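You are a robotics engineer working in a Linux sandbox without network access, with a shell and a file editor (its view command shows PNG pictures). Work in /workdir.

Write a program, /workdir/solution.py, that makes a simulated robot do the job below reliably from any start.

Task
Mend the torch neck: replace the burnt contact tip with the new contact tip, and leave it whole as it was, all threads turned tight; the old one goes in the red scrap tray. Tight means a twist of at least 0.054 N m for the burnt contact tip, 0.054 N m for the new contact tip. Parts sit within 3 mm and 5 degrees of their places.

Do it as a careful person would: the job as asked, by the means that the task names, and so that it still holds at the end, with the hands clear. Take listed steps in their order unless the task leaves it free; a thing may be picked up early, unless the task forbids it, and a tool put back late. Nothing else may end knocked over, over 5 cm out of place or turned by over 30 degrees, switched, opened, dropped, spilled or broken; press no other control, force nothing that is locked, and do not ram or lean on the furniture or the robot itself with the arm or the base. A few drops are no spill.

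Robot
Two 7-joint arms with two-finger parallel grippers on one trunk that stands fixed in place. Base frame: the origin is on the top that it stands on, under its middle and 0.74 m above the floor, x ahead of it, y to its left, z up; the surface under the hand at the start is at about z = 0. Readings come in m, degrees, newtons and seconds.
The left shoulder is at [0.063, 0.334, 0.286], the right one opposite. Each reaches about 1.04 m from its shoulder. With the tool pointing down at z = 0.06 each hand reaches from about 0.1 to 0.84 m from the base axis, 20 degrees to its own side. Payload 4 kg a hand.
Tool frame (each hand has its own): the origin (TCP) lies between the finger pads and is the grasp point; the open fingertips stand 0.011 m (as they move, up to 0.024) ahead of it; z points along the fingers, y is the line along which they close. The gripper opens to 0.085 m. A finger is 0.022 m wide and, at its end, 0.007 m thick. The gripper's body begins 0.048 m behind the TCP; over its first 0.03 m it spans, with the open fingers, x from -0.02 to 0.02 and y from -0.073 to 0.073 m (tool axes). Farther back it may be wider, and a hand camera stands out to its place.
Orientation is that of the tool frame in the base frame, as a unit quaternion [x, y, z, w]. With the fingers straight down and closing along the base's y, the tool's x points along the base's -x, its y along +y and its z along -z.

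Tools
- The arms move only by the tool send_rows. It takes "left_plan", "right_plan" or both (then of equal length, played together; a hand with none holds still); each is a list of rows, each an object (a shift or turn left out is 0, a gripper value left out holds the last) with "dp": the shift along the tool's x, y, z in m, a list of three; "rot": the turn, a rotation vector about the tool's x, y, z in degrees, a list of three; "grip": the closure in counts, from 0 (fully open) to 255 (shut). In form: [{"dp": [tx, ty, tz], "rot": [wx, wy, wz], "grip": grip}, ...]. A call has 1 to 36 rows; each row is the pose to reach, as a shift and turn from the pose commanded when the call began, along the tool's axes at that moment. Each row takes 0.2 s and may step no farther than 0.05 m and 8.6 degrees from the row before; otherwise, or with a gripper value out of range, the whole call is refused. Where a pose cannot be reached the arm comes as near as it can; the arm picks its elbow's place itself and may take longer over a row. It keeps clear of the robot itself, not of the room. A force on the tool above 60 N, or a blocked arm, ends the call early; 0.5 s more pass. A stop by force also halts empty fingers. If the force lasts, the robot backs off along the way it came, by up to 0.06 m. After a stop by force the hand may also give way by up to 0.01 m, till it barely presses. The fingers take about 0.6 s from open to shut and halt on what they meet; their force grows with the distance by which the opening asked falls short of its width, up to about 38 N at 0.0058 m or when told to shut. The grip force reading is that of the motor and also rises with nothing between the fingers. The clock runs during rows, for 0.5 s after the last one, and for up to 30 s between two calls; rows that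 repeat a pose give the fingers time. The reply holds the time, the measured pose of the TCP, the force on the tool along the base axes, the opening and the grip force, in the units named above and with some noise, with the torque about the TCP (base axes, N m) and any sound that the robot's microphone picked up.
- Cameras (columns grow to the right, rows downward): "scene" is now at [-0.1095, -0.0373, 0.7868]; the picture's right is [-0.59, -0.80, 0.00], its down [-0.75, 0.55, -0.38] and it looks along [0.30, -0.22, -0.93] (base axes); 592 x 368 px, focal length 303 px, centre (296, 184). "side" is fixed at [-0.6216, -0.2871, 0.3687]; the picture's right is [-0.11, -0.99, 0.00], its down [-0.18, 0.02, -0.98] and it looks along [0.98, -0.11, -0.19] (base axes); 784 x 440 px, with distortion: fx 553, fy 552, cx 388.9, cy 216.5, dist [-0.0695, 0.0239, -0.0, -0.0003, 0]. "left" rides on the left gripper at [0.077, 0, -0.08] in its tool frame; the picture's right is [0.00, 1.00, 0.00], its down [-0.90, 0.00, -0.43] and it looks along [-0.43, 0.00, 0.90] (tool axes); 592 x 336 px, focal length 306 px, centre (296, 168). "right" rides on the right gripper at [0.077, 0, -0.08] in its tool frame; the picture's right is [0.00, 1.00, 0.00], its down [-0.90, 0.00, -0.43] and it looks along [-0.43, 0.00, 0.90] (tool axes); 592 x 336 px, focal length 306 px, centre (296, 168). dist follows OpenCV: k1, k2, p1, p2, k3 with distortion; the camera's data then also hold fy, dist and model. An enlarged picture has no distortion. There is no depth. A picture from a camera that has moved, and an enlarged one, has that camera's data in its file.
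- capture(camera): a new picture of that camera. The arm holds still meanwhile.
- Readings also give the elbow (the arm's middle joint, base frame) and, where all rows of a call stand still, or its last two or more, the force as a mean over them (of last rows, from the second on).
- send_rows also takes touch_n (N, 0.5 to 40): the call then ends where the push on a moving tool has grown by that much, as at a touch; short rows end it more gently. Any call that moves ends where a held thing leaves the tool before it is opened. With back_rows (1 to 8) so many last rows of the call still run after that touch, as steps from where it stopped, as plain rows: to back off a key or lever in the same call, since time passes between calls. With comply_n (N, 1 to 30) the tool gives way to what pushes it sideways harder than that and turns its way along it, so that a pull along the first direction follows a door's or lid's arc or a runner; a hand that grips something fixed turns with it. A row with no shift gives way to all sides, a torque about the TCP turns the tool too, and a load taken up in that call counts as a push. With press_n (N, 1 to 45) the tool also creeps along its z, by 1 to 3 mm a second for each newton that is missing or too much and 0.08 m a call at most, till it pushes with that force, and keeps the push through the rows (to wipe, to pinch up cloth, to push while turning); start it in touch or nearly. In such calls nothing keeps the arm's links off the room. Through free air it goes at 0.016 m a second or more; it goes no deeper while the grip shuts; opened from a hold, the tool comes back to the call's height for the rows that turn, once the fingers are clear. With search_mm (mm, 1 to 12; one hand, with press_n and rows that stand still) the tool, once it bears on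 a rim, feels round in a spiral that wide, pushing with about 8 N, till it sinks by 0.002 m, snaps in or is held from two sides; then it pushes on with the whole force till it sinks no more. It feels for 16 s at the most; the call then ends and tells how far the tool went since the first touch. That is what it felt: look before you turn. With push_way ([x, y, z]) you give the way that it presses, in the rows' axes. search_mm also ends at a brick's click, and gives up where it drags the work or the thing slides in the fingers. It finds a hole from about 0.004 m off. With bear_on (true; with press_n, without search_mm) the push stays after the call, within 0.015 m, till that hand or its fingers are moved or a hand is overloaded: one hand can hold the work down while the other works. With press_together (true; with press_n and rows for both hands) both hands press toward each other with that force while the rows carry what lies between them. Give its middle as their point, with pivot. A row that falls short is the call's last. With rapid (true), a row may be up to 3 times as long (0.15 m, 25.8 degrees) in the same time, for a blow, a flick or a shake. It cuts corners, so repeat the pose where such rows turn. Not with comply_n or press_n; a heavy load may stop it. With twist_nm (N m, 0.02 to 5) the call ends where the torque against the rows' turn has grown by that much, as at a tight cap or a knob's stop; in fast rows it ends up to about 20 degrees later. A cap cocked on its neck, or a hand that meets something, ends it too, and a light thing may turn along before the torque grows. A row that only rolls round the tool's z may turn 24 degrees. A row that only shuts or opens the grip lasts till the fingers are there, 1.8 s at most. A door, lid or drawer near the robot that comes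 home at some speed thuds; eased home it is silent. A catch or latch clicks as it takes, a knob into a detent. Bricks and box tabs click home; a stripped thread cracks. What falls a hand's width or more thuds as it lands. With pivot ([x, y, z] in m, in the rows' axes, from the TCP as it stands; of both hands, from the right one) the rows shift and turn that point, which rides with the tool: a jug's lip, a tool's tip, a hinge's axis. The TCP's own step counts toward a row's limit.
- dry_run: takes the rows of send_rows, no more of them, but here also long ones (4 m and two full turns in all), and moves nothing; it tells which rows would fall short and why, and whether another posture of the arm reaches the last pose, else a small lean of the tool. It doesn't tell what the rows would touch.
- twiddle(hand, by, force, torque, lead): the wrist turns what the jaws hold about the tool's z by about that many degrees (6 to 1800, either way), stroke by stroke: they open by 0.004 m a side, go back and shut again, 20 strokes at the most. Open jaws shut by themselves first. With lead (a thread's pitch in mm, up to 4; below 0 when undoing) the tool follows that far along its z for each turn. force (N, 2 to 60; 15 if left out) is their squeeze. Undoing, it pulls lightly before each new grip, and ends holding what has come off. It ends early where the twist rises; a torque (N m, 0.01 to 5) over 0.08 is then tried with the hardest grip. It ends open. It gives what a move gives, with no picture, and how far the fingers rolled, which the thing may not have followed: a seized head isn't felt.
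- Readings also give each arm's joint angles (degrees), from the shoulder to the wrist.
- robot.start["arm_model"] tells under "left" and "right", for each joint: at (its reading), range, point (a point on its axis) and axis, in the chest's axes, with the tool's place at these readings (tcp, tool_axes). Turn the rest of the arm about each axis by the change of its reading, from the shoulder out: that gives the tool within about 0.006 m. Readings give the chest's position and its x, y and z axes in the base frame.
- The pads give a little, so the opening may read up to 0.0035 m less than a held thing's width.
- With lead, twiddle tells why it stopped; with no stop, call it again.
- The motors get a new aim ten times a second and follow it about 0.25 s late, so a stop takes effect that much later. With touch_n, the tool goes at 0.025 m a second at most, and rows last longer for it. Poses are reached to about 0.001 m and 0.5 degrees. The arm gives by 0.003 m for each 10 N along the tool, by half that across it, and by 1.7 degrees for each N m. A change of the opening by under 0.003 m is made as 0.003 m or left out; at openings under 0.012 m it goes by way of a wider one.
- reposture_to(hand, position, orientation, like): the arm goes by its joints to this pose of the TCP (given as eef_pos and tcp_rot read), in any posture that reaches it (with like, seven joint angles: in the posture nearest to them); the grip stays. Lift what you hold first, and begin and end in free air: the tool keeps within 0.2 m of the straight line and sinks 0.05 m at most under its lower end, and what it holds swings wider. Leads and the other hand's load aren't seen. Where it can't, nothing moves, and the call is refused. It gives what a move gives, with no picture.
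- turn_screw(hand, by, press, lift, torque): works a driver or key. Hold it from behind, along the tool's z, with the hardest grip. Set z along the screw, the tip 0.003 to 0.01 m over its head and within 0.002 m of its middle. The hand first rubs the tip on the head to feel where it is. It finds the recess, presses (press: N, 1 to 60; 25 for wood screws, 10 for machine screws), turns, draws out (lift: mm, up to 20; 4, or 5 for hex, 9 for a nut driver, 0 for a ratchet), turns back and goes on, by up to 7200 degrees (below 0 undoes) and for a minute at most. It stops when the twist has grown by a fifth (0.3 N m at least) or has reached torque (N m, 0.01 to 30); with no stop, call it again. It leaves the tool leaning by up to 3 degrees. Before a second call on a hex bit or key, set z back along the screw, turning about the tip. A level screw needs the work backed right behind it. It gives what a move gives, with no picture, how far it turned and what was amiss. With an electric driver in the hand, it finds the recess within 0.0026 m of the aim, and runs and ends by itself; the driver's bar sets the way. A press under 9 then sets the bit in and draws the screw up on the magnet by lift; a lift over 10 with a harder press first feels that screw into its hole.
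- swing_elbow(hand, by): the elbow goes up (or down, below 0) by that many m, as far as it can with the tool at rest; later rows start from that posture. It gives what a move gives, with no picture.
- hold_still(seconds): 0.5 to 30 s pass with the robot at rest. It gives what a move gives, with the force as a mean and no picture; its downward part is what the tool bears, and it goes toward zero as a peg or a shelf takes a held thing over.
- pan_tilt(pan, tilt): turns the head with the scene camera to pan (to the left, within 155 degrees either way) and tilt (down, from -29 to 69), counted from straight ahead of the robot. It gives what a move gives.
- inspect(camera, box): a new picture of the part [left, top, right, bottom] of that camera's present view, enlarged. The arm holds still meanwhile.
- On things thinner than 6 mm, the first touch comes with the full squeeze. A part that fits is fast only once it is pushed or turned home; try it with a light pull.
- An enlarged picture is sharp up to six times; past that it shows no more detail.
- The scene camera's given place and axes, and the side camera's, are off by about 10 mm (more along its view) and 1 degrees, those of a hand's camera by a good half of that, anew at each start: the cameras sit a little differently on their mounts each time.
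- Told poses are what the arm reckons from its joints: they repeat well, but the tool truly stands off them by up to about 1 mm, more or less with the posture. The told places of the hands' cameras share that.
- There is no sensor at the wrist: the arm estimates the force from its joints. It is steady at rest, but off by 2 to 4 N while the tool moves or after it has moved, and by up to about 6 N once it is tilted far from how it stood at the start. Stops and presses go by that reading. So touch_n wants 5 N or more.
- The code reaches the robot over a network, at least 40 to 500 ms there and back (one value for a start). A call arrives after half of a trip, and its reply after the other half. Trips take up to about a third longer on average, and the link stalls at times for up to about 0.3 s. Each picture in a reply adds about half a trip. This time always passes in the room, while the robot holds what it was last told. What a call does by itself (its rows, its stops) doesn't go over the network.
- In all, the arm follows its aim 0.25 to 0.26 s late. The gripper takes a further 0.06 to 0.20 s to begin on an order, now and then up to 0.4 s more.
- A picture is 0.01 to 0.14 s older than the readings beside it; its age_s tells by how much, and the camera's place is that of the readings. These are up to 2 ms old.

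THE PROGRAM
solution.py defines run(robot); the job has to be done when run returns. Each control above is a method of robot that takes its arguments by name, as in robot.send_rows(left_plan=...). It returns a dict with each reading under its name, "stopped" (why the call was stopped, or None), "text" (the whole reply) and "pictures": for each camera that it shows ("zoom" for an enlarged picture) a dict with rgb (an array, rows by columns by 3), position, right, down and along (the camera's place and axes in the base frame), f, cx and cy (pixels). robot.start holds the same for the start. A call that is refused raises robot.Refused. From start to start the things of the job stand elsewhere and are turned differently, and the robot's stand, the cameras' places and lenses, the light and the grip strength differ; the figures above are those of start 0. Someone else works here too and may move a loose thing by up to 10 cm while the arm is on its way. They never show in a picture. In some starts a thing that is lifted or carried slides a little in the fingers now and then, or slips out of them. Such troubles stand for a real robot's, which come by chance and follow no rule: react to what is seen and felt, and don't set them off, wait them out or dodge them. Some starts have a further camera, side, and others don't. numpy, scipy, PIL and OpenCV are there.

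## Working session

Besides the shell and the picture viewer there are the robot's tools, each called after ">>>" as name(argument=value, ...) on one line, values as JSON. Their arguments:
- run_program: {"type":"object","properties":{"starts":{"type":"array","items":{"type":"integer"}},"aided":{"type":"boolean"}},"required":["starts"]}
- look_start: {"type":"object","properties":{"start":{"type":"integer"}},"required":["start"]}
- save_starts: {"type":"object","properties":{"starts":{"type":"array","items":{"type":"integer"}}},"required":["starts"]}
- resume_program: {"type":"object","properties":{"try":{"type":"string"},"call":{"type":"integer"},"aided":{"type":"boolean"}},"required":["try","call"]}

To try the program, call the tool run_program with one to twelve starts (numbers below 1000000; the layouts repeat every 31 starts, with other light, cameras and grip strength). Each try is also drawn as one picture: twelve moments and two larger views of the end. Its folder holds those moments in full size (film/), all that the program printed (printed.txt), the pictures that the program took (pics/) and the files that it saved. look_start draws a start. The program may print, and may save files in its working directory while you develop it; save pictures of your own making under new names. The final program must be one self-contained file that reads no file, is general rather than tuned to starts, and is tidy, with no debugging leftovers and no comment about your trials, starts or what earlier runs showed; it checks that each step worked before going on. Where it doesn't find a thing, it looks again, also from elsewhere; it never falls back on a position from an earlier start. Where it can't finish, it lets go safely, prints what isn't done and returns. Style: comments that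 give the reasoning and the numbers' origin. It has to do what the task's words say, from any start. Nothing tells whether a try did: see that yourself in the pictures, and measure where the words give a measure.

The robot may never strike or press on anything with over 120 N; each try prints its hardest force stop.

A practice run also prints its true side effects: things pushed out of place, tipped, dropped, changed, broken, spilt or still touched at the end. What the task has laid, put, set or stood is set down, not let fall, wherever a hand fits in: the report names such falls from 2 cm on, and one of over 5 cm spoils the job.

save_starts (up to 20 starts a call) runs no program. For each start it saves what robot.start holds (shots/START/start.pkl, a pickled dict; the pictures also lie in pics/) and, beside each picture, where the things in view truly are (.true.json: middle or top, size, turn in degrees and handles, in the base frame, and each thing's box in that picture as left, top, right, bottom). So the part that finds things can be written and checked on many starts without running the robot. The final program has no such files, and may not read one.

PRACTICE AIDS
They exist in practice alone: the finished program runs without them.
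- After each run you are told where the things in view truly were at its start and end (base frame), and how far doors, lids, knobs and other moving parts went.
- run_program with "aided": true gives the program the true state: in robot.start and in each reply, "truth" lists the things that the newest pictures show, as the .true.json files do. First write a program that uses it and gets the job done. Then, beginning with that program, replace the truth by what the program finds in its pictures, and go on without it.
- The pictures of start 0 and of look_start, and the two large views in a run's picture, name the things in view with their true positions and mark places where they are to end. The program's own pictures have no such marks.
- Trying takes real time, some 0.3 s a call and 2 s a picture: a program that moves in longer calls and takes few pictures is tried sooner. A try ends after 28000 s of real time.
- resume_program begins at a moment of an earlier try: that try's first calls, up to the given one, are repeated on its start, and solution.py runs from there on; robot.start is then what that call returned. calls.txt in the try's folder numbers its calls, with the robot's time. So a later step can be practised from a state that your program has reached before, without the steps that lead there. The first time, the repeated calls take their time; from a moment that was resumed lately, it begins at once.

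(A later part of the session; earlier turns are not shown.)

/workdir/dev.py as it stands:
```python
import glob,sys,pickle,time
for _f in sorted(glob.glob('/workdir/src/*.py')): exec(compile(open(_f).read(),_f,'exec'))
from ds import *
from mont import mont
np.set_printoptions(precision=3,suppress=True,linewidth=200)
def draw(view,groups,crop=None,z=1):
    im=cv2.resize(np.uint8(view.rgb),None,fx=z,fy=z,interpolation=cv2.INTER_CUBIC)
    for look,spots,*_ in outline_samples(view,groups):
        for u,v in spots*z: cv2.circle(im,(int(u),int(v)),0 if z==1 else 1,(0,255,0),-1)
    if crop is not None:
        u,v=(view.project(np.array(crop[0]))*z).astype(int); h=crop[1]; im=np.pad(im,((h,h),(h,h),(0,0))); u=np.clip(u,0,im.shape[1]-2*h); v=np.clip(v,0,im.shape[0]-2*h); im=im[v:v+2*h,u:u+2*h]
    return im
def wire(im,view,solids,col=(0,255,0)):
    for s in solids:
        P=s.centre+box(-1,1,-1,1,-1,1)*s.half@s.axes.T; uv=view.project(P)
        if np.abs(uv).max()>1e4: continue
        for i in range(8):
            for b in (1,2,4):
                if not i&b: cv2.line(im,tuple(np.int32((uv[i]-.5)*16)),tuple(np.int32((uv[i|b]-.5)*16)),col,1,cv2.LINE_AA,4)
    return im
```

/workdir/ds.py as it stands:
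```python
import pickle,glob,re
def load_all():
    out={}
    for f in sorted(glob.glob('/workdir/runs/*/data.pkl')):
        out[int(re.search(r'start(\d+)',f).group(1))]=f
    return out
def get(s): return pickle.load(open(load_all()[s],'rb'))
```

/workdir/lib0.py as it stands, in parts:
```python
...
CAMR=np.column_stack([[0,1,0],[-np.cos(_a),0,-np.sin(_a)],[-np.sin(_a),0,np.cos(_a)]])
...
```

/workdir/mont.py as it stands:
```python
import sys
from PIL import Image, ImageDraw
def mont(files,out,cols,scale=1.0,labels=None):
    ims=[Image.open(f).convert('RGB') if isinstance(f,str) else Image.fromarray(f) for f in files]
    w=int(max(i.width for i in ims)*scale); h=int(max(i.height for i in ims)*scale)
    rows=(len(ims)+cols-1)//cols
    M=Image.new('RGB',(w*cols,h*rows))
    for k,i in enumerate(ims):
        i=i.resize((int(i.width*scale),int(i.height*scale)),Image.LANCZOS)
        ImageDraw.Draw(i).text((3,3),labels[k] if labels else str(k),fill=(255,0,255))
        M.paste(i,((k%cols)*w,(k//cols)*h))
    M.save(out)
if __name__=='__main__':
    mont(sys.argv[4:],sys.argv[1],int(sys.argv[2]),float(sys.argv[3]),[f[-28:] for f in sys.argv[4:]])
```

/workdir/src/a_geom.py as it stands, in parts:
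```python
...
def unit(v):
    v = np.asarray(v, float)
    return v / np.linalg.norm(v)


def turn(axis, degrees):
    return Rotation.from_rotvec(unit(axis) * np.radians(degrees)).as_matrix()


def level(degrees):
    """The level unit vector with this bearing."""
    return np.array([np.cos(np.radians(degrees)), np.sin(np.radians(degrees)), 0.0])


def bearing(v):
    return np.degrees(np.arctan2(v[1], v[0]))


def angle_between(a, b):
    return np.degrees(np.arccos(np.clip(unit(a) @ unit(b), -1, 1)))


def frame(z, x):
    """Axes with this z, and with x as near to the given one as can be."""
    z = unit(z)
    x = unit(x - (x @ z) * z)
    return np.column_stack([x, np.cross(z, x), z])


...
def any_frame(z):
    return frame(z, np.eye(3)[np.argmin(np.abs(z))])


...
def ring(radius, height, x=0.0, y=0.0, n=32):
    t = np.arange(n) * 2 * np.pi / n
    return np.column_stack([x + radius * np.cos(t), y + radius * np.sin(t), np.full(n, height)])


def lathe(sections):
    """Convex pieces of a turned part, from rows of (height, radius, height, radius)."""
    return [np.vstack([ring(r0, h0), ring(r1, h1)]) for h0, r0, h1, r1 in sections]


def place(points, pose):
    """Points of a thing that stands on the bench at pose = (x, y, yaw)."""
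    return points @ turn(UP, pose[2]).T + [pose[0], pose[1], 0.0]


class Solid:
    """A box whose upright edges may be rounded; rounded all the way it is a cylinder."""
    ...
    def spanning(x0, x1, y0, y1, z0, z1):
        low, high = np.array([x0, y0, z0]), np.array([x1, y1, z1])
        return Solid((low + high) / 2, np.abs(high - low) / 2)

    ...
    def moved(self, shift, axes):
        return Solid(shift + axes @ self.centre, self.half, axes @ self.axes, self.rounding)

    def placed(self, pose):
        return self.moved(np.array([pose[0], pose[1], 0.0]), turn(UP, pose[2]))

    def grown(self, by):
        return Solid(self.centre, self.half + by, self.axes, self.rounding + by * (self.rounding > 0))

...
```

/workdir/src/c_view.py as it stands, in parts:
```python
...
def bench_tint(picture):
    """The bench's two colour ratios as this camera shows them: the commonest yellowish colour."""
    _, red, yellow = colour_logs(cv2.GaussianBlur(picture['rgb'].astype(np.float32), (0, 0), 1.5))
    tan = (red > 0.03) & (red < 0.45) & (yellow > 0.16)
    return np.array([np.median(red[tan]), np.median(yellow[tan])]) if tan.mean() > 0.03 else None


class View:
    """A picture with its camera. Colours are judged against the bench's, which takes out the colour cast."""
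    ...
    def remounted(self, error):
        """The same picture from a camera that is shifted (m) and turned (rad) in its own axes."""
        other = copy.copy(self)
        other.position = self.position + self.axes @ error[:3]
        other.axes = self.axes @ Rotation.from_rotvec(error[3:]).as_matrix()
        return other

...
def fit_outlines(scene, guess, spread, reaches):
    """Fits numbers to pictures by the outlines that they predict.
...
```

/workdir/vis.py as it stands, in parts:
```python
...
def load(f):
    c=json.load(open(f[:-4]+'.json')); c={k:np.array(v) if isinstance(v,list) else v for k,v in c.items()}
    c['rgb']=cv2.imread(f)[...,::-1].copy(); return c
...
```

View /workdir/v/a.png

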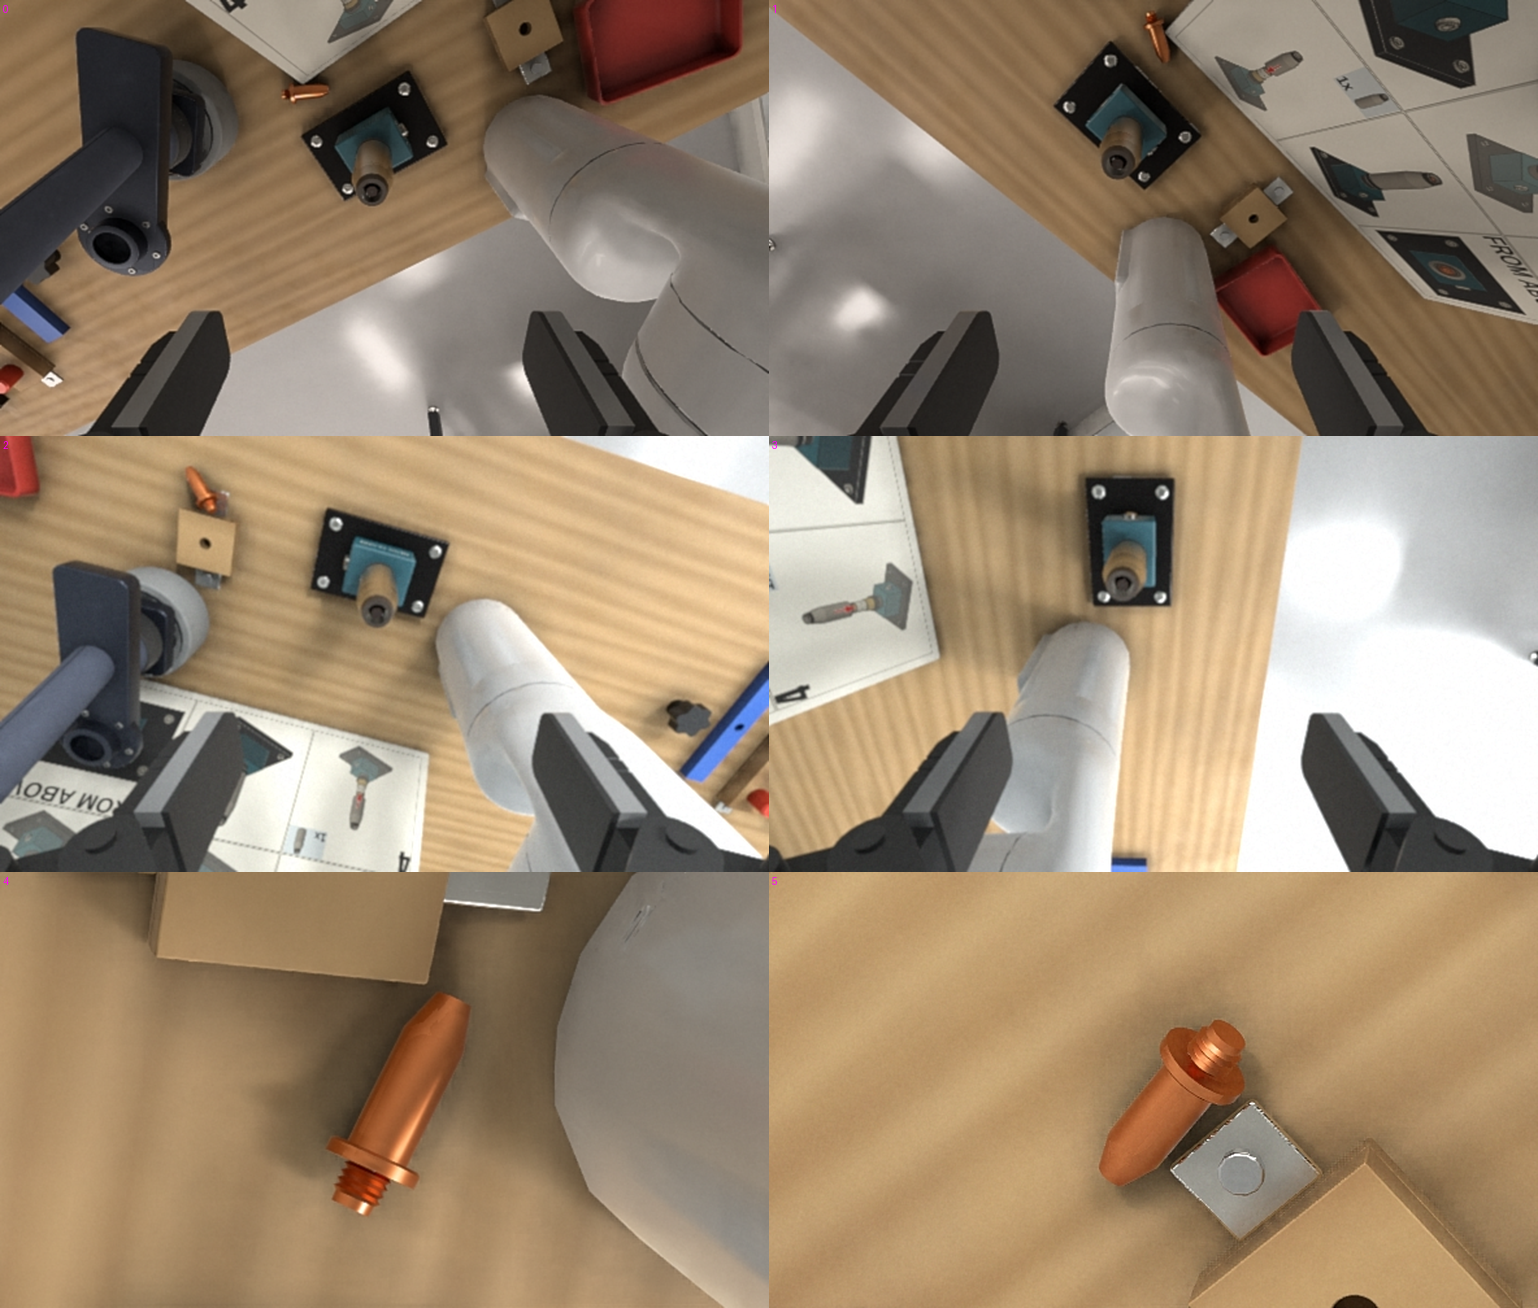

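```bash
cd /workdir && cat > src/b_shapes.py <<'E'


# ---------------------------------------------------------------- the robot's shape

CAMERA_PLACE = np.array([0.077, 0.0, -0.0805])
CAMERA_PITCH = 25.5
CAMERA_AXES = turn([0, 1, 0], -CAMERA_PITCH) @ turn(UP, 90)
FULL_OPENING = 0.085
PAD_HALF_WIDTH, PAD_LENGTH = 0.011, 0.0375


def fingertip_lead(opening):
    """How far the fingertips stand ahead of the TCP: they swing on 57 mm links, 11 mm open, 24.5 shut."""
    return np.sqrt(0.057 ** 2 - (opening / 2 - 0.0057) ** 2) - 0.0325


def finger_solids(opening):
    tip, inner = fingertip_lead(opening), opening / 2
    link_end = -0.063 - 0.022 * (opening / FULL_OPENING) ** 2
    solids = []
    for side in (1, -1):
        def part(half_x, y0, y1, z0, z1):
            return Solid.spanning(-half_x, half_x, side * y0, side * y1, z0, z1)
        solids += [part(PAD_HALF_WIDTH, inner, inner + 0.007, tip - PAD_LENGTH, tip),
                   part(0.009, inner, inner + 0.0125, tip - 0.042, tip - 0.0065),
                   part(0.0135, inner, inner + 0.031, tip - 0.060, tip - 0.040),
                   part(0.0195, inner - 0.004, inner + 0.011, -0.048, tip - 0.040),
                   part(0.0135, 0.03, max(0.064, inner + 0.031), link_end - 0.006, tip - 0.058)]
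    return solids


HAND_BODY = [Solid.spanning(-0.02, 0.02, -0.043, 0.043, -0.10, -0.048),      # palm
             Solid.rod([0, 0, -0.098], [0, 0, -0.14], 0.039),                # motor housing
             Solid.spanning(-0.055, -0.03, -0.016, 0.016, -0.12, -0.081),    # cable box
             Solid.spanning(0.03, 0.098, -0.016, 0.016, -0.116, -0.077),     # hand camera on its strut
             Solid.spanning(0.0, 0.077, -0.047, 0.047, -0.165, -0.137),      # the wrist's own camera module
             Solid.rod([0, 0, -0.14], [0, 0, -0.29], 0.046)]                 # wrist
WRIST_SETBACK = 0.31

# The stand carries the head on a pole, whose foot has a plate that juts out ahead.
POLE = [Solid.rod([0, 0, 0], [0, 0, 0.09], 0.052),
        Solid.spanning(-0.095, 0.077, -0.034, 0.034, 0.085, 0.112),
        Solid.rod([0, 0, 0.11], [-0.14, 0, 0.76], 0.028)]


# ---------------------------------------------------------------- the things of the job

PLATE = (0.0597, 0.0396, 0.010)
SCREWS = [(x, y) for x in (-0.048, 0.048) for y in (-0.028, 0.028)]
BLOCK = Solid.spanning(-0.028, 0.028, -0.022, 0.022, 0.010, 0.049)
NOZZLE_SEAT = 0.064
E
cat > t3.py <<'E'
from dev import *
def hviews(d,idx,err=None):
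    tint=bench_tint(d['log'][4]['cam']); out=[]
    for i in idx:
        e=d['log'][i]; v=View(e['cam'],tint); v.position=e['p']+v.axes@CAMERA_AXES.T@CAMERA_PLACE
        R=v.axes@CAMERA_AXES.T; v.screens=[s.moved(e['p'],R).grown(0.004) for s in finger_solids(e['w'])]
        out.append(v if err is None else v.remounted(err))
    return out
def clampg(pose,d):
    P=lambda ps:[place(p,pose) for p in ps]
    return [('black',P([box(-d[0],d[0],-d[1],d[1],0,d[2])])),
            ('bright',P([ring(d[6],d[5],a*d[3],b*d[4],16) for a in(-1,1) for b in(-1,1)])),
            (None,P([box(-.029,.029,-.023,.023,.01,.05),np.vstack([ring(.016,.05),ring(.016,.12),ring(.011,.136)])])),
            ('dim',P([np.vstack([ring(d[8],d[7]),ring(d[9],d[7]-0.006)])]))]
D0=np.array([0.0597,0.0396,0.010,0.048,0.028,0.0125,0.0052,0.142,0.0101,0.0114])
if __name__=='__main__':
  for look in ('black','dim'):
    out=[]; t=time.time()
    for s in sorted(load_all())[:16]:
        d=get(s); T=d['truth']['torch nozzle']; views=hviews(d,(3,5,7,9))
        g=np.r_[np.zeros(6),np.array(T['centre'][:2])+[.004,-.003],T['yaw']+2,D0]; sp=np.r_[[.005]*3,[.01]*3,.01,.01,3,[1e-3,1e-3,1e-6,1e-3,1e-3,1e-3,1e-3,1e-6,1e-3,1e-3]]
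        def sc(x):
            G=clampg(x[6:9],x[9:]); G[0]=(look,G[0][1]); return [v.remounted(x[:6]) for v in views],G
        x,sup=fit_outlines(sc,g,sp,(0.012,0.008,0.004,0.002,0.001,0.001))
        out.append(np.r_[x[:3]*1e3,np.degrees(x[3:6]),(x[6:8]-T['centre'][:2])*1e3,x[8]-T['yaw'],x[9:]*1e3,sup])
        if look=='dim': print(s,out[-1].round(2))
    print(look,time.time()-t); print('med',np.median(out,0).round(2)); print('std',np.std(out,0).round(2))
E
python3 -c "
from dev import *
from lib0 import CAMR
print(CAMERA_AXES-CAMR)"; python3 t3.py
```

```text
[[ 0.  0.  0.]
 [ 0.  0.  0.]
 [ 0.  0. -0.]]
black 3.6324636936187744
med [  1.1   -1.61   0.35   0.13   0.01  -0.09   0.5   -0.14   0.03  58.97  39.14  10.    47.88  27.93  13.26   5.18 142.    10.17  11.23   0.79]
std [3.31 3.5  7.6  0.39 0.31 0.17 0.83 0.56 0.25 0.29 1.25 0.   0.13 0.09 0.63 0.05 0.   0.16 0.11 0.08]
31 [ -0.74   2.05 -11.73  -0.1    0.28   0.14   1.03   0.24   0.15  59.29  39.1   10.    47.98  27.96  12.08   5.09 142.    10.16  11.26   0.88]
32 [ -2.74  -0.35  -7.17  -0.47  -0.15  -0.07  -0.85  -0.04  -0.03  59.34  39.31  10.    48.07  28.04  12.6    5.31 142.    10.16  11.27   0.89]
33 [  1.96   6.55  -0.98   0.52   0.37   0.12  -0.58  -0.08  -0.28  59.51  39.    10.    48.03  28.04  12.86   5.18 142.    10.09  11.37   0.89]
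34 [ -2.35  -3.83   6.89   0.05   0.39   0.19  -0.18  -0.15  -0.12  59.18  38.74  10.    48.04  28.03  12.69   5.21 142.    10.09  11.35   0.87]
35 [  0.98   2.17  -4.37   0.89   0.14  -0.06   1.42   0.93   0.17  59.04  39.08  10.    47.69  27.83  12.84   5.16 142.    10.11  11.13   0.91]
36 [  2.58  -8.21   3.82   0.58  -0.34  -0.36   1.36  -2.25   0.2   58.82  38.93  10.    48.02  28.02  12.88   5.33 142.     9.96  11.44   0.47]
37 [ -2.69  -4.98   8.48   0.16  -0.39  -0.37  -0.26  -0.21  -0.63  59.48  39.41  10.    48.03  28.01  12.91   5.14 142.    10.18  11.38   0.94]
38 [  3.34  -3.5   -6.43  -0.23   0.21  -0.08   0.33  -0.82   0.28  59.02  39.    10.    48.05  28.02  12.23   5.22 142.    10.12  11.32   0.81]
39 [ -0.62  -2.78   1.84   0.31  -0.41  -0.49   0.12   0.03   0.    59.17  38.99  10.    47.9   27.94  12.41   5.16 142.    10.05  11.31   0.84]
40 [  2.42  -1.7   21.55   0.25  -0.05  -0.17   0.75  -0.36   0.39  59.19  39.04  10.    47.93  27.96  12.62   5.22 142.    10.06  11.29   0.84]
41 [  5.09   1.43  -6.12   0.38  -0.7   -0.39  -1.65   0.31   0.14  59.38  39.36  10.    48.    28.01  12.76   5.19 142.    10.14  11.29   0.92]
42 [  2.16   3.45  -0.98  -0.19   0.26   0.11   0.87  -0.05   0.19  59.09  39.11  10.    47.77  27.87  12.62   5.18 142.    10.11  11.15   0.9 ]
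43 [  7.93  -2.21   2.04  -0.12   0.25  -0.1   -0.2   -1.04   0.05  59.49  39.46  10.    48.11  28.08  12.93   5.26 142.    10.24  11.33   0.9 ]
44 [ -4.36  -0.59  -5.36  -0.23  -0.08  -0.01   0.76  -0.99  -0.13  59.29  38.72  10.    48.02  28.01  12.83   5.22 142.    10.16  11.26   0.89]
45 [  2.87  -3.73   2.85   0.13   0.2   -0.03   0.86   0.32  -0.04  59.04  38.88  10.    47.94  27.95  12.31   5.21 142.     9.98  11.42   0.79]
46 [ -5.48   0.41   5.6    0.35  -0.03  -0.03   0.56  -0.92  -0.22  59.51  38.71  10.    47.91  27.95  13.39   5.17 142.    10.14  11.33   0.87]
dim 3.1505298614501953
med [  1.47  -1.15   0.43   0.15   0.05  -0.07   0.45  -0.11   0.03  59.24  39.02  10.    48.01  28.01  12.73   5.2  142.    10.11  11.31   0.89]
std [3.48 3.53 7.73 0.35 0.31 0.2  0.82 0.72 0.24 0.2  0.23 0.   0.11 0.06 0.31 0.06 0.   0.07 0.08 0.1 ]
```

```bash
cd /workdir && sed -i 's/^PLATE = .*/PLATE = (0.0593, 0.0391, 0.010)/' src/b_shapes.py && cat > t4.py <<'E'
from t3 import *
D0=np.array([0.0593,0.0391,0.010,0.048,0.028,0.0127,0.0052,0.142,0.0101,0.0113])
cal={}; out=[]
for s in sorted(load_all()):
    d=get(s); T=d['truth']['torch nozzle']; views=hviews(d,(3,5,7,9))
    g=np.r_[np.zeros(6),np.array(T['centre'][:2])+[.002,-.002],T['yaw']+1]; sp=np.r_[.004,.004,.008,[.007]*3,.01,.01,3]
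    def mk(look):
        def sc(x):
            G=clampg(x[6:9],D0); G[0]=(look,G[0][1])
            if look=='black': G[1]=(None,G[1][1]); G[3]=(None,G[3][1])
            return [v.remounted(x[:6]) for v in views],G
        return sc
    x,sup0=fit_outlines(mk('black'),g,sp,(0.02,0.016,0.012,0.008,0.004))
    x,sup=fit_outlines(mk('dim'),x,sp,(0.006,0.004,0.002,0.001,0.001))
    cal[s]=x; out.append(np.r_[x[:3]*1e3,np.degrees(x[3:6]),(x[6:8]-T['centre'][:2])*1e3,x[8]-T['yaw'],sup0,sup]); print(s,out[-1].round(2))
print('med',np.median(out,0).round(2)); print('std',np.std(out,0).round(2))
pickle.dump(cal,open('cal.pkl','wb'))
ims=[]
for s in sorted(load_all())[:12]:
    d=get(s); v=hviews(d,(11,),cal[s][:6])[0]; e=d['log'][11]; R=hviews(d,(11,))[0].axes@CAMERA_AXES.T
    ims.append(wire(np.uint8(255*(v.rgb/255)**0.6),v,[q.moved(e['p'],R) for q in finger_solids(e['w'])[::5]]))
mont(ims,'v/a.png',3,0.85)
E
python3 t4.py
```

```text
31 [ -0.74   1.93 -11.99  -0.15   0.28   0.15   0.96   0.19   0.16   0.95   0.9 ]
32 [-2.72 -0.34 -6.59 -0.46 -0.15 -0.03 -0.82 -0.05 -0.04  0.93  0.88]
33 [ 1.95  6.91 -0.41  0.59  0.35  0.17 -0.59 -0.12 -0.32  0.95  0.85]
34 [-2.38 -3.55  6.94  0.09  0.4   0.21 -0.26 -0.2  -0.13  0.93  0.83]
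35 [ 1.19  1.64 -5.93  0.77  0.09  0.01  1.34  0.98  0.08  0.95  0.9 ]
36 [-0.68 -7.92  2.91  0.95 -0.18 -0.12 -0.54  0.18  0.08  0.96  0.82]
37 [-2.66 -4.65  9.4   0.25 -0.41 -0.25 -0.22 -0.2  -0.73  0.95  0.92]
38 [ 3.32 -3.61 -6.78 -0.27  0.2  -0.01  0.23 -0.76  0.21  0.95  0.82]
39 [-0.4  -2.88  1.08  0.26 -0.48 -0.35  0.05  0.07 -0.16  0.94  0.85]
40 [ 2.52 -1.75 21.16  0.22 -0.08 -0.1   0.71 -0.33  0.32  0.97  0.85]
41 [ 4.99  1.53 -5.59  0.41 -0.69 -0.34 -1.63  0.29  0.1   0.93  0.91]
42 [ 2.26  3.05 -2.3  -0.29  0.25  0.11  0.78 -0.07  0.18  0.95  0.89]
43 [ 7.76 -1.83  3.39 -0.02  0.26  0.   -0.19 -1.03 -0.05  0.93  0.9 ]
44 [-4.36 -0.31 -5.42 -0.19 -0.08  0.02  0.64 -1.11 -0.14  0.96  0.84]
45 [ 2.78 -3.58  2.15  0.11  0.19  0.06  0.68  0.35 -0.11  0.96  0.82]
46 [-5.32  0.84  6.06  0.46 -0.07  0.03  0.56 -1.01 -0.29  0.96  0.87]
47 [-0.17  1.94  6.94 -0.39 -0.03 -0.01 -0.23 -0.77  0.27  0.96  0.83]
48 [ 5.34 -0.79 -1.67  0.29 -0.55 -0.32 -0.43 -0.67  0.26  0.96  0.85]
49 [ 3.02 -3.05 -0.19 -0.25 -0.1  -0.09  0.72  0.02 -0.1   0.93  0.89]
50 [-3.95 -2.11  5.9   0.03 -0.07  0.01  0.31 -0.27 -0.04  0.96  0.85]
51 [-1.03 -2.88 13.27  0.12  0.07 -0.01 -0.25 -0.02 -0.46  0.93  0.84]
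52 [-2.16 -1.04 -9.52 -0.14 -0.24 -0.18 -0.38 -1.55 -0.28  0.96  0.84]
53 [ 0.46  1.86 -8.17  0.2   0.29  0.05  0.24  0.06 -0.41  0.92  0.87]
54 [-6.05 -0.54 10.14 -0.29  0.08  0.21 -0.84 -0.07  0.65  0.91  0.85]
55 [-0.99 -8.98  0.93 -0.1  -0.24 -0.12  0.09 -0.12  0.12  0.98  0.88]
56 [-6.2   1.63 -3.81 -0.26 -0.14  0.02 -0.01 -0.15 -0.51  0.96  0.89]
58 [ -0.28  -2.52 -10.5   -0.38   0.36   0.27  -0.66   0.01  -0.56   0.98   0.85]
59 [-1.72  5.34  1.05 -0.3   0.29  0.15  0.23 -0.07 -0.3   0.95  0.8 ]
60 [ 1.91 -0.52  8.61 -0.38  0.18  0.12  0.16 -0.73 -0.05  0.95  0.85]
61 [-4.32  2.67 -7.84 -0.43  0.22  0.08  0.41  0.18  0.16  0.98  0.88]
med [-0.54 -0.66  0.37 -0.06  0.02  0.01  0.07 -0.1  -0.05  0.95  0.85]
std [3.4  3.38 7.66 0.36 0.28 0.16 0.62 0.51 0.3  0.02 0.03]
```

View /workdir/v/a.png

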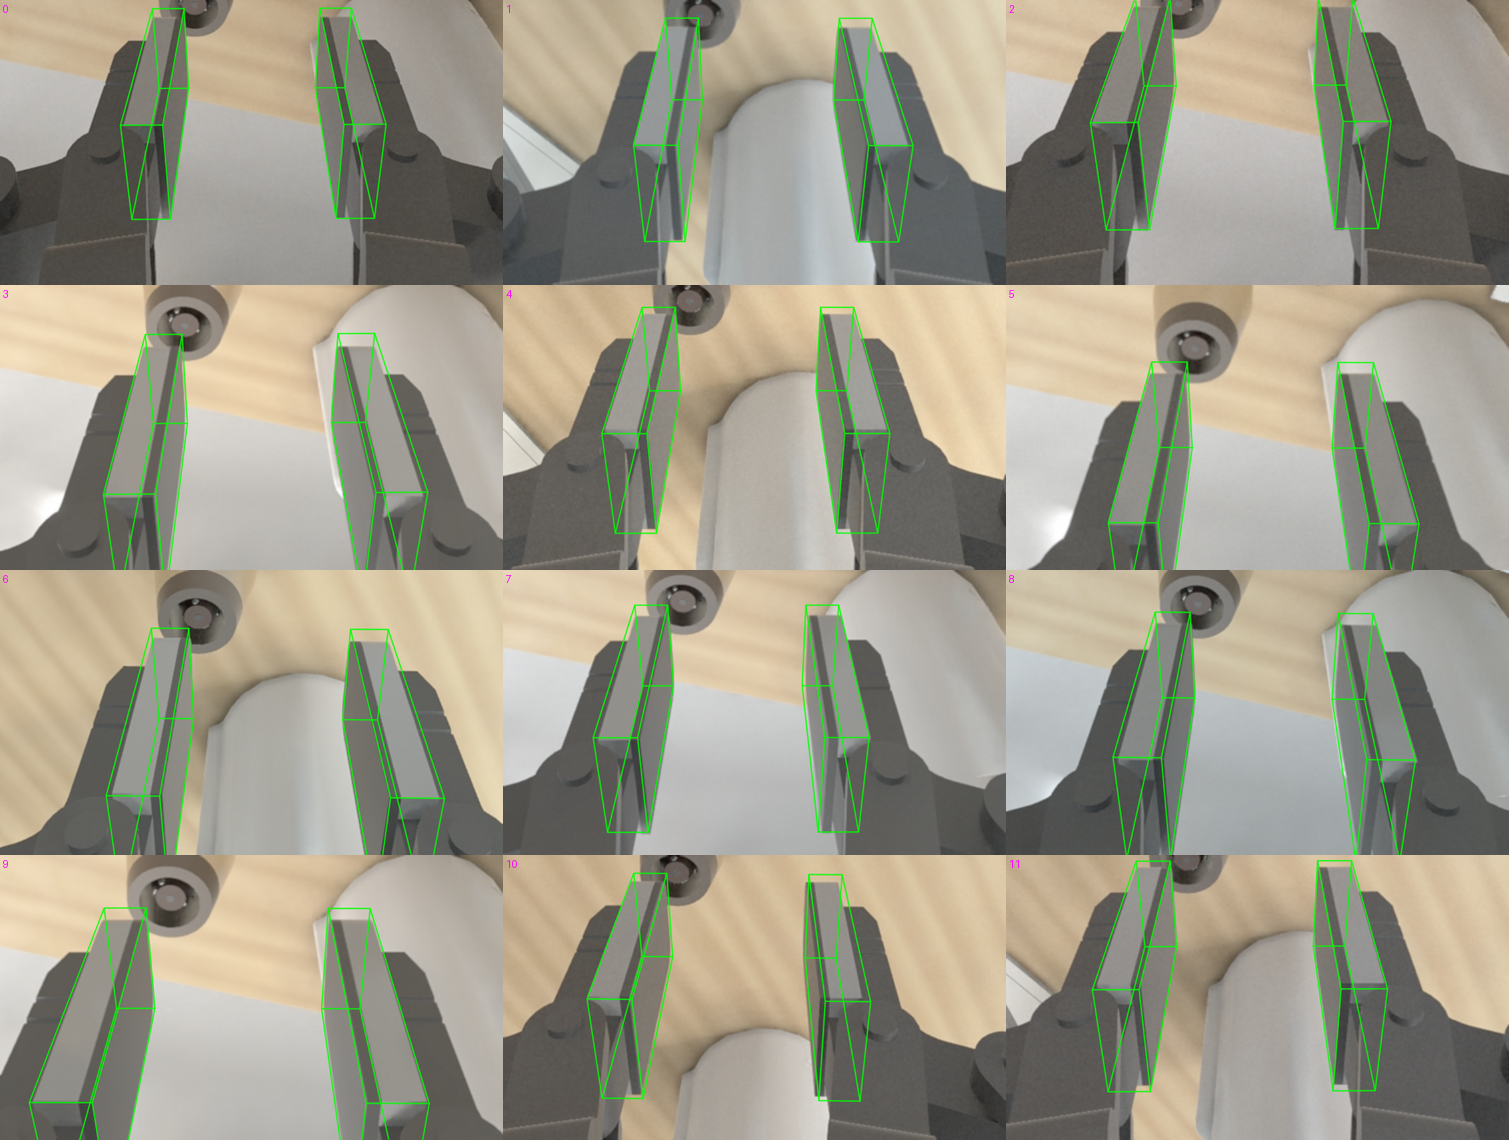

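```bash
cd /workdir && cat > t5.py <<'E'
from t3 import *
cal=pickle.load(open('cal.pkl','rb'))
def tipg(c,a,d):
    F=any_frame(a); S=[(0,d[0],d[1],d[0]),(d[1],d[2],d[3],d[2]),(d[3],d[4],d[5],d[4]),(d[5],d[6],d[7],d[6]),(d[7],d[6],d[8],d[9])]
    return [('copper',[c+(p-[0,0,0.021])@F.T for p in lathe(S)])]
T0=np.array([.0041,.003,.0048,.008,.0095,.011,.006,.034,.042,.0033])
out=[];ims=[];tips={}
for s in sorted(load_all()):
    d=get(s); T=d['truth']['new contact tip']; views=hviews(d,(13,15),cal[s][:6]); c0=np.array(T['centre'])
    best=None
    for yaw in range(0,360,30):
        a0=unit(level(yaw)-0.14*UP); F=frame(a0,UP)
        sc=lambda x:(views,[('copper',[x[:3]+(p-[0,0,.021])@frame(F@[x[3],x[4],1],UP).T for p in lathe([(0,.0045,.008,.0045),(.008,.0095,.011,.0095),(.011,.006,.034,.006),(.034,.006,.042,.0033)])])])
        x,sup=fit_outlines(sc,np.r_[c0,0,0],[.005,.005,.005,.1,.3],(0.004,0.002,0.001))
        if best is None or sup>best[0]: best=(sup,x[:3],unit(F@[x[3],x[4],1]))
    F=frame(best[2],UP)
    def G(x):
        dd=x[5:]; S=[(0,dd[0],dd[1],dd[0]),(dd[1],dd[2],dd[3],dd[2]),(dd[3],dd[4],dd[5],dd[4]),(dd[5],dd[6],dd[7],dd[6]),(dd[7],dd[6],dd[8],dd[9])]
        return [('copper',[x[:3]+(p-[0,0,.021])@frame(F@[x[3],x[4],1],UP).T for p in lathe(S)])]
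    x,sup=fit_outlines(lambda x:(views,G(x)),np.r_[best[1],0,0,T0],np.r_[.005,.005,.005,.1,.1,[.001]*10],(0.002,0.001,0.001,0.0006,0.0006))
    a=unit(F@[x[3],x[4],1]); tips[s]=(c0,a)
    out.append(np.r_[(x[:3]-c0)*1e3,angle_between(a,UP)-T['tilt'],x[5:]*1e3,sup]); print(s,out[-1].round(2),T['tilt'],round(bearing(a)))
    ims.append(draw(views[0],G(x),(c0,200),2))
print('med',np.median(out,0).round(2)); print('std',np.std(out,0).round(2))
pickle.dump(tips,open('tips.pkl','wb'))
mont(ims[:12],'v/a.png',4,0.9)
E
python3 t5.py
```

```text
31 [ 1.32  1.25  0.58 -1.27  3.94  2.53  4.68  7.88  9.24 10.9   6.11 33.88 41.81  3.38  0.94] 98 -102
32 [-0.89  0.28  0.46 -0.85  4.01  2.84  5.01  7.82  9.3  10.75  6.1  34.17 42.34  3.28  0.95] 98 -147
33 [-1.39  0.44 -1.71 -0.56  4.01  2.97  4.98  7.99  9.34 10.56  6.09 34.28 42.31  3.35  0.96] 98 -146
34 [ 0.07  0.91 -1.86 -1.61  3.94  3.    4.07  7.46  8.13 10.9   5.02 34.24 42.33  4.05  0.58] 98 144
35 [ 0.45  0.82  0.44  0.04  3.91  2.47  4.7   7.91  9.19 10.64  6.08 34.1  41.92  3.37  0.99] 98 -179
36 [-0.31  0.77  0.23  0.95  3.98  2.27  4.49  7.77  9.21 10.46  6.13 33.95 41.87  3.39  0.94] 98 68
37 [-0.39 -0.48  0.6  -0.02  3.93  2.5   4.68  7.92  9.2  10.65  6.07 34.05 41.91  3.42  0.99] 98 -179
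38 [ 0.12 -0.26 -2.58  0.34  4.    2.82  4.9   8.02  9.38 10.79  6.15 34.48 42.47  3.41  1.  ] 98 -117
39 [-0.39  0.66  1.27  0.15  3.96  2.85  4.91  7.91  9.26 10.7   6.08 34.06 41.94  3.4   1.  ] 98 -122
40 [ 1.75  0.69  2.   -2.16  3.92  2.65  4.72  7.75  9.18 10.69  6.04 33.74 41.22  3.32  0.94] 98 -70
41 [-1.79  0.25 -1.03 -0.21  3.96  2.15  4.6   7.83  9.23 10.58  6.   34.28 41.83  3.48  0.91] 98 100
42 [ 0.6  -0.09  0.45 -0.39  3.95  2.49  4.65  7.87  9.26 10.68  6.1  34.08 41.83  3.4   0.98] 98 -154
43 [-0.33 -0.94  0.61  0.23  3.94  2.33  4.59  7.88  9.21 10.6   6.25 33.98 41.8   3.22  0.86] 93 75
44 [-0.05 -0.92 -1.05  1.62  3.92  2.45  4.64  8.07  9.26 10.78  6.17 34.24 42.17  3.58  0.98] 98 94
45 [ 1.56  0.78  1.4   0.41  3.98  2.39  4.54  7.82  9.15 10.63  6.02 33.91 41.47  3.4   0.87] 98 -70
46 [ 0.35 -0.06 -0.56 -1.67  4.02  2.68  4.8   7.69  9.22 10.88  6.07 34.08 41.9   3.25  0.89] 98 154
47 [-0.66 -0.96 -0.76  0.67  3.79  3.07  4.49  7.96  9.06 10.8   6.27 34.08 42.06  3.8   0.69] 98 17
48 [-1.02 -0.53 -0.9  -0.16  3.92  2.64  4.61  7.93  9.26 10.74  6.21 33.93 41.96  3.49  0.95] 98 -33
49 [ 0.9  -0.54  0.81 -0.32  3.94  2.49  4.67  8.06  9.2  10.92  6.15 34.   41.94  3.49  0.95] 98 -79
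50 [ 0.9   0.53  0.79 -0.21  3.95  2.52  4.72  7.86  9.19 10.62  6.08 34.05 41.91  3.4   0.99] 98 179
51 [ 0.36  1.22  2.92 -2.36  3.98  3.    4.3   8.08  9.14 11.02  6.12 33.62 42.1   3.13  0.75] 100 -55
52 [-0.59 -1.79 -2.05 -2.28  4.04  2.52  4.63  7.81  9.22 10.83  6.18 33.88 42.13  3.38  0.92] 98 -63
53 [ 1.32  0.28  2.47 -0.04  4.01  2.64  4.7   7.75  9.18 10.6   6.15 33.67 41.54  3.51  0.93] 98 -11
54 [-0.51  0.05 -0.24  0.97  3.98  2.61  4.65  7.97  9.26 10.73  6.14 34.09 42.19  3.54  0.9 ] 81 -113
55 [-0.13  0.07  0.03 -0.76  3.85  2.75  4.75  7.68  8.96 11.    6.38 33.75 42.22  3.49  0.69] 98 -157
56 [ 2.05 -0.12  3.    3.49  3.13  2.56  5.99  8.31  8.58 10.43  5.53 33.68 42.84  2.44  0.61] 98 -96
58 [ 0.28 -0.06  0.59 -0.6   4.12  2.85  4.91  7.92  9.24 10.88  6.17 33.9  42.02  3.53  0.95] 98 -19
59 [ 0.49 -0.01  0.73  0.38  4.    2.47  4.58  8.05  9.15 10.63  6.1  34.32 41.88  3.44  0.88] 111 47
60 [ 0.87  0.84  1.96 -0.88  3.9   2.5   4.64  7.95  9.21 10.62  6.16 33.85 41.62  3.53  1.  ] 98 50
61 [ 0.27 -0.17 -0.28 -0.42  3.98  2.7   4.83  7.79  9.2  10.74  6.05 34.12 41.83  3.43  0.99] 98 -111
med [ 0.2   0.06  0.45 -0.21  3.96  2.59  4.68  7.9   9.21 10.71  6.11 34.05 41.93  3.41  0.94]
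std [0.9  0.7  1.39 1.18 0.16 0.22 0.3  0.15 0.23 0.15 0.24 0.2  0.31 0.24 0.11]
```

View /workdir/v/a.png

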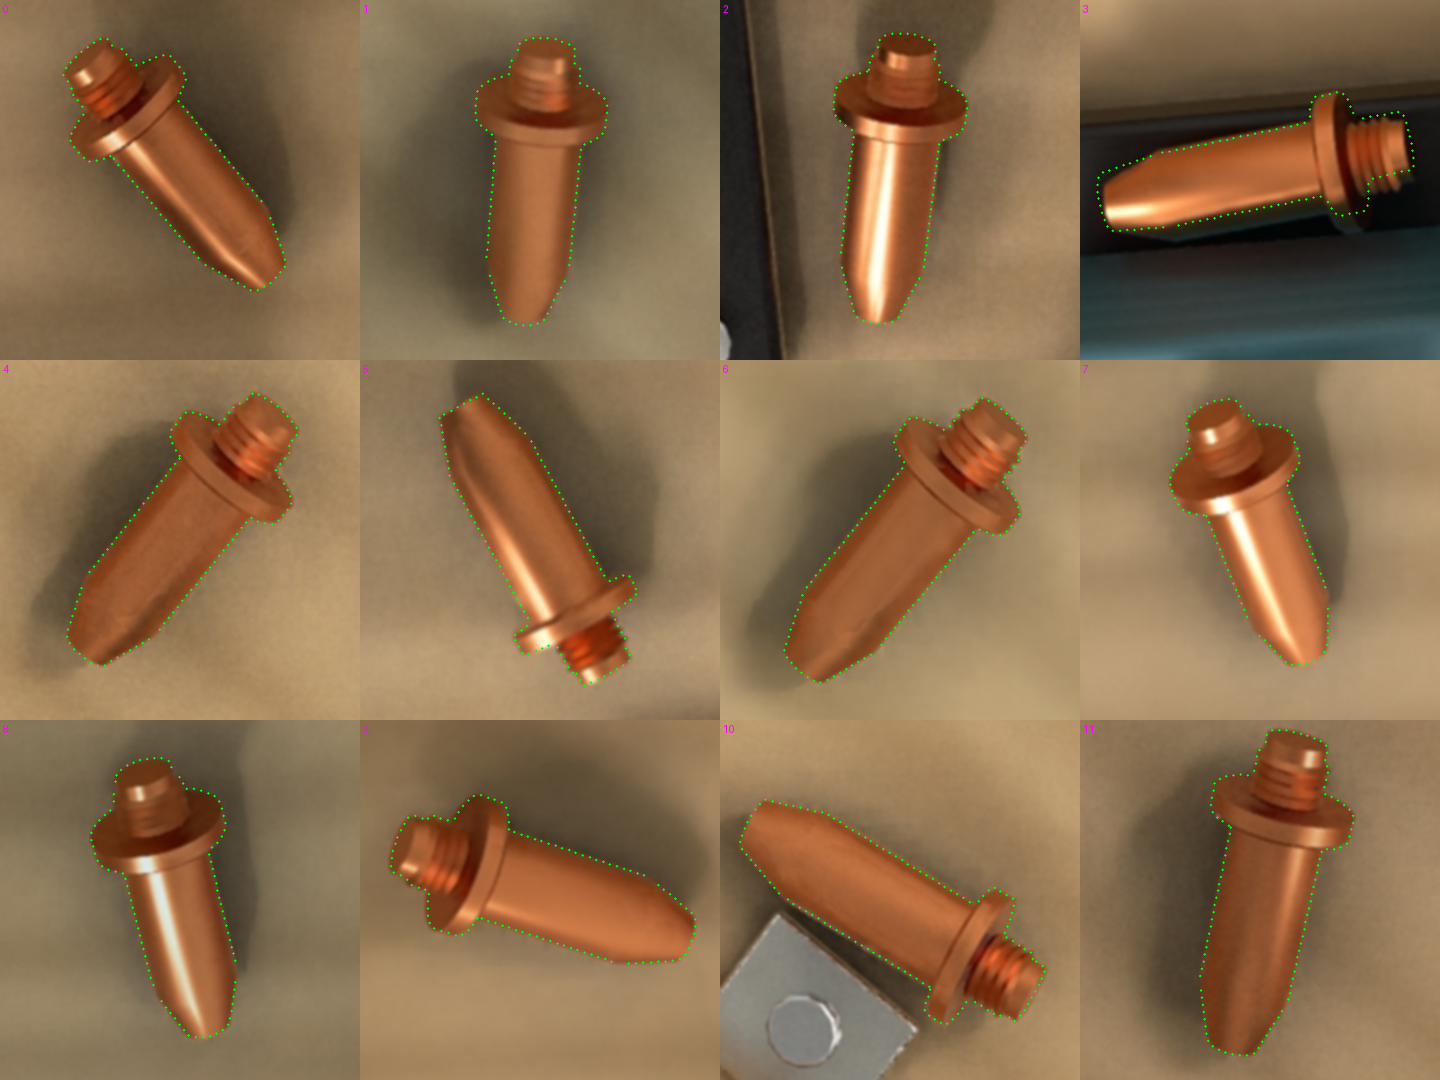

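```bash
cd /workdir && cat > t6.py <<'E'
from t3 import *
cal=pickle.load(open('cal.pkl','rb'))
ims=[]
for s,idx in ((45,(6,12,14)),(39,(12,14,2)),(52,(2,6,14))):
    d=get(s); T=d['truth']['leaflet']
    for v in hviews(d,idx,cal[s][:6]):
        ims.append(wire(np.uint8(v.rgb),v,[Solid([0,0,.1325],[.21,.0965,.1325]).placed([*T['centre'][:2],T['yaw']])]))
mont(ims,'v/a.png',3,0.9)
E
python3 t6.py
```

```text
(no output)
```

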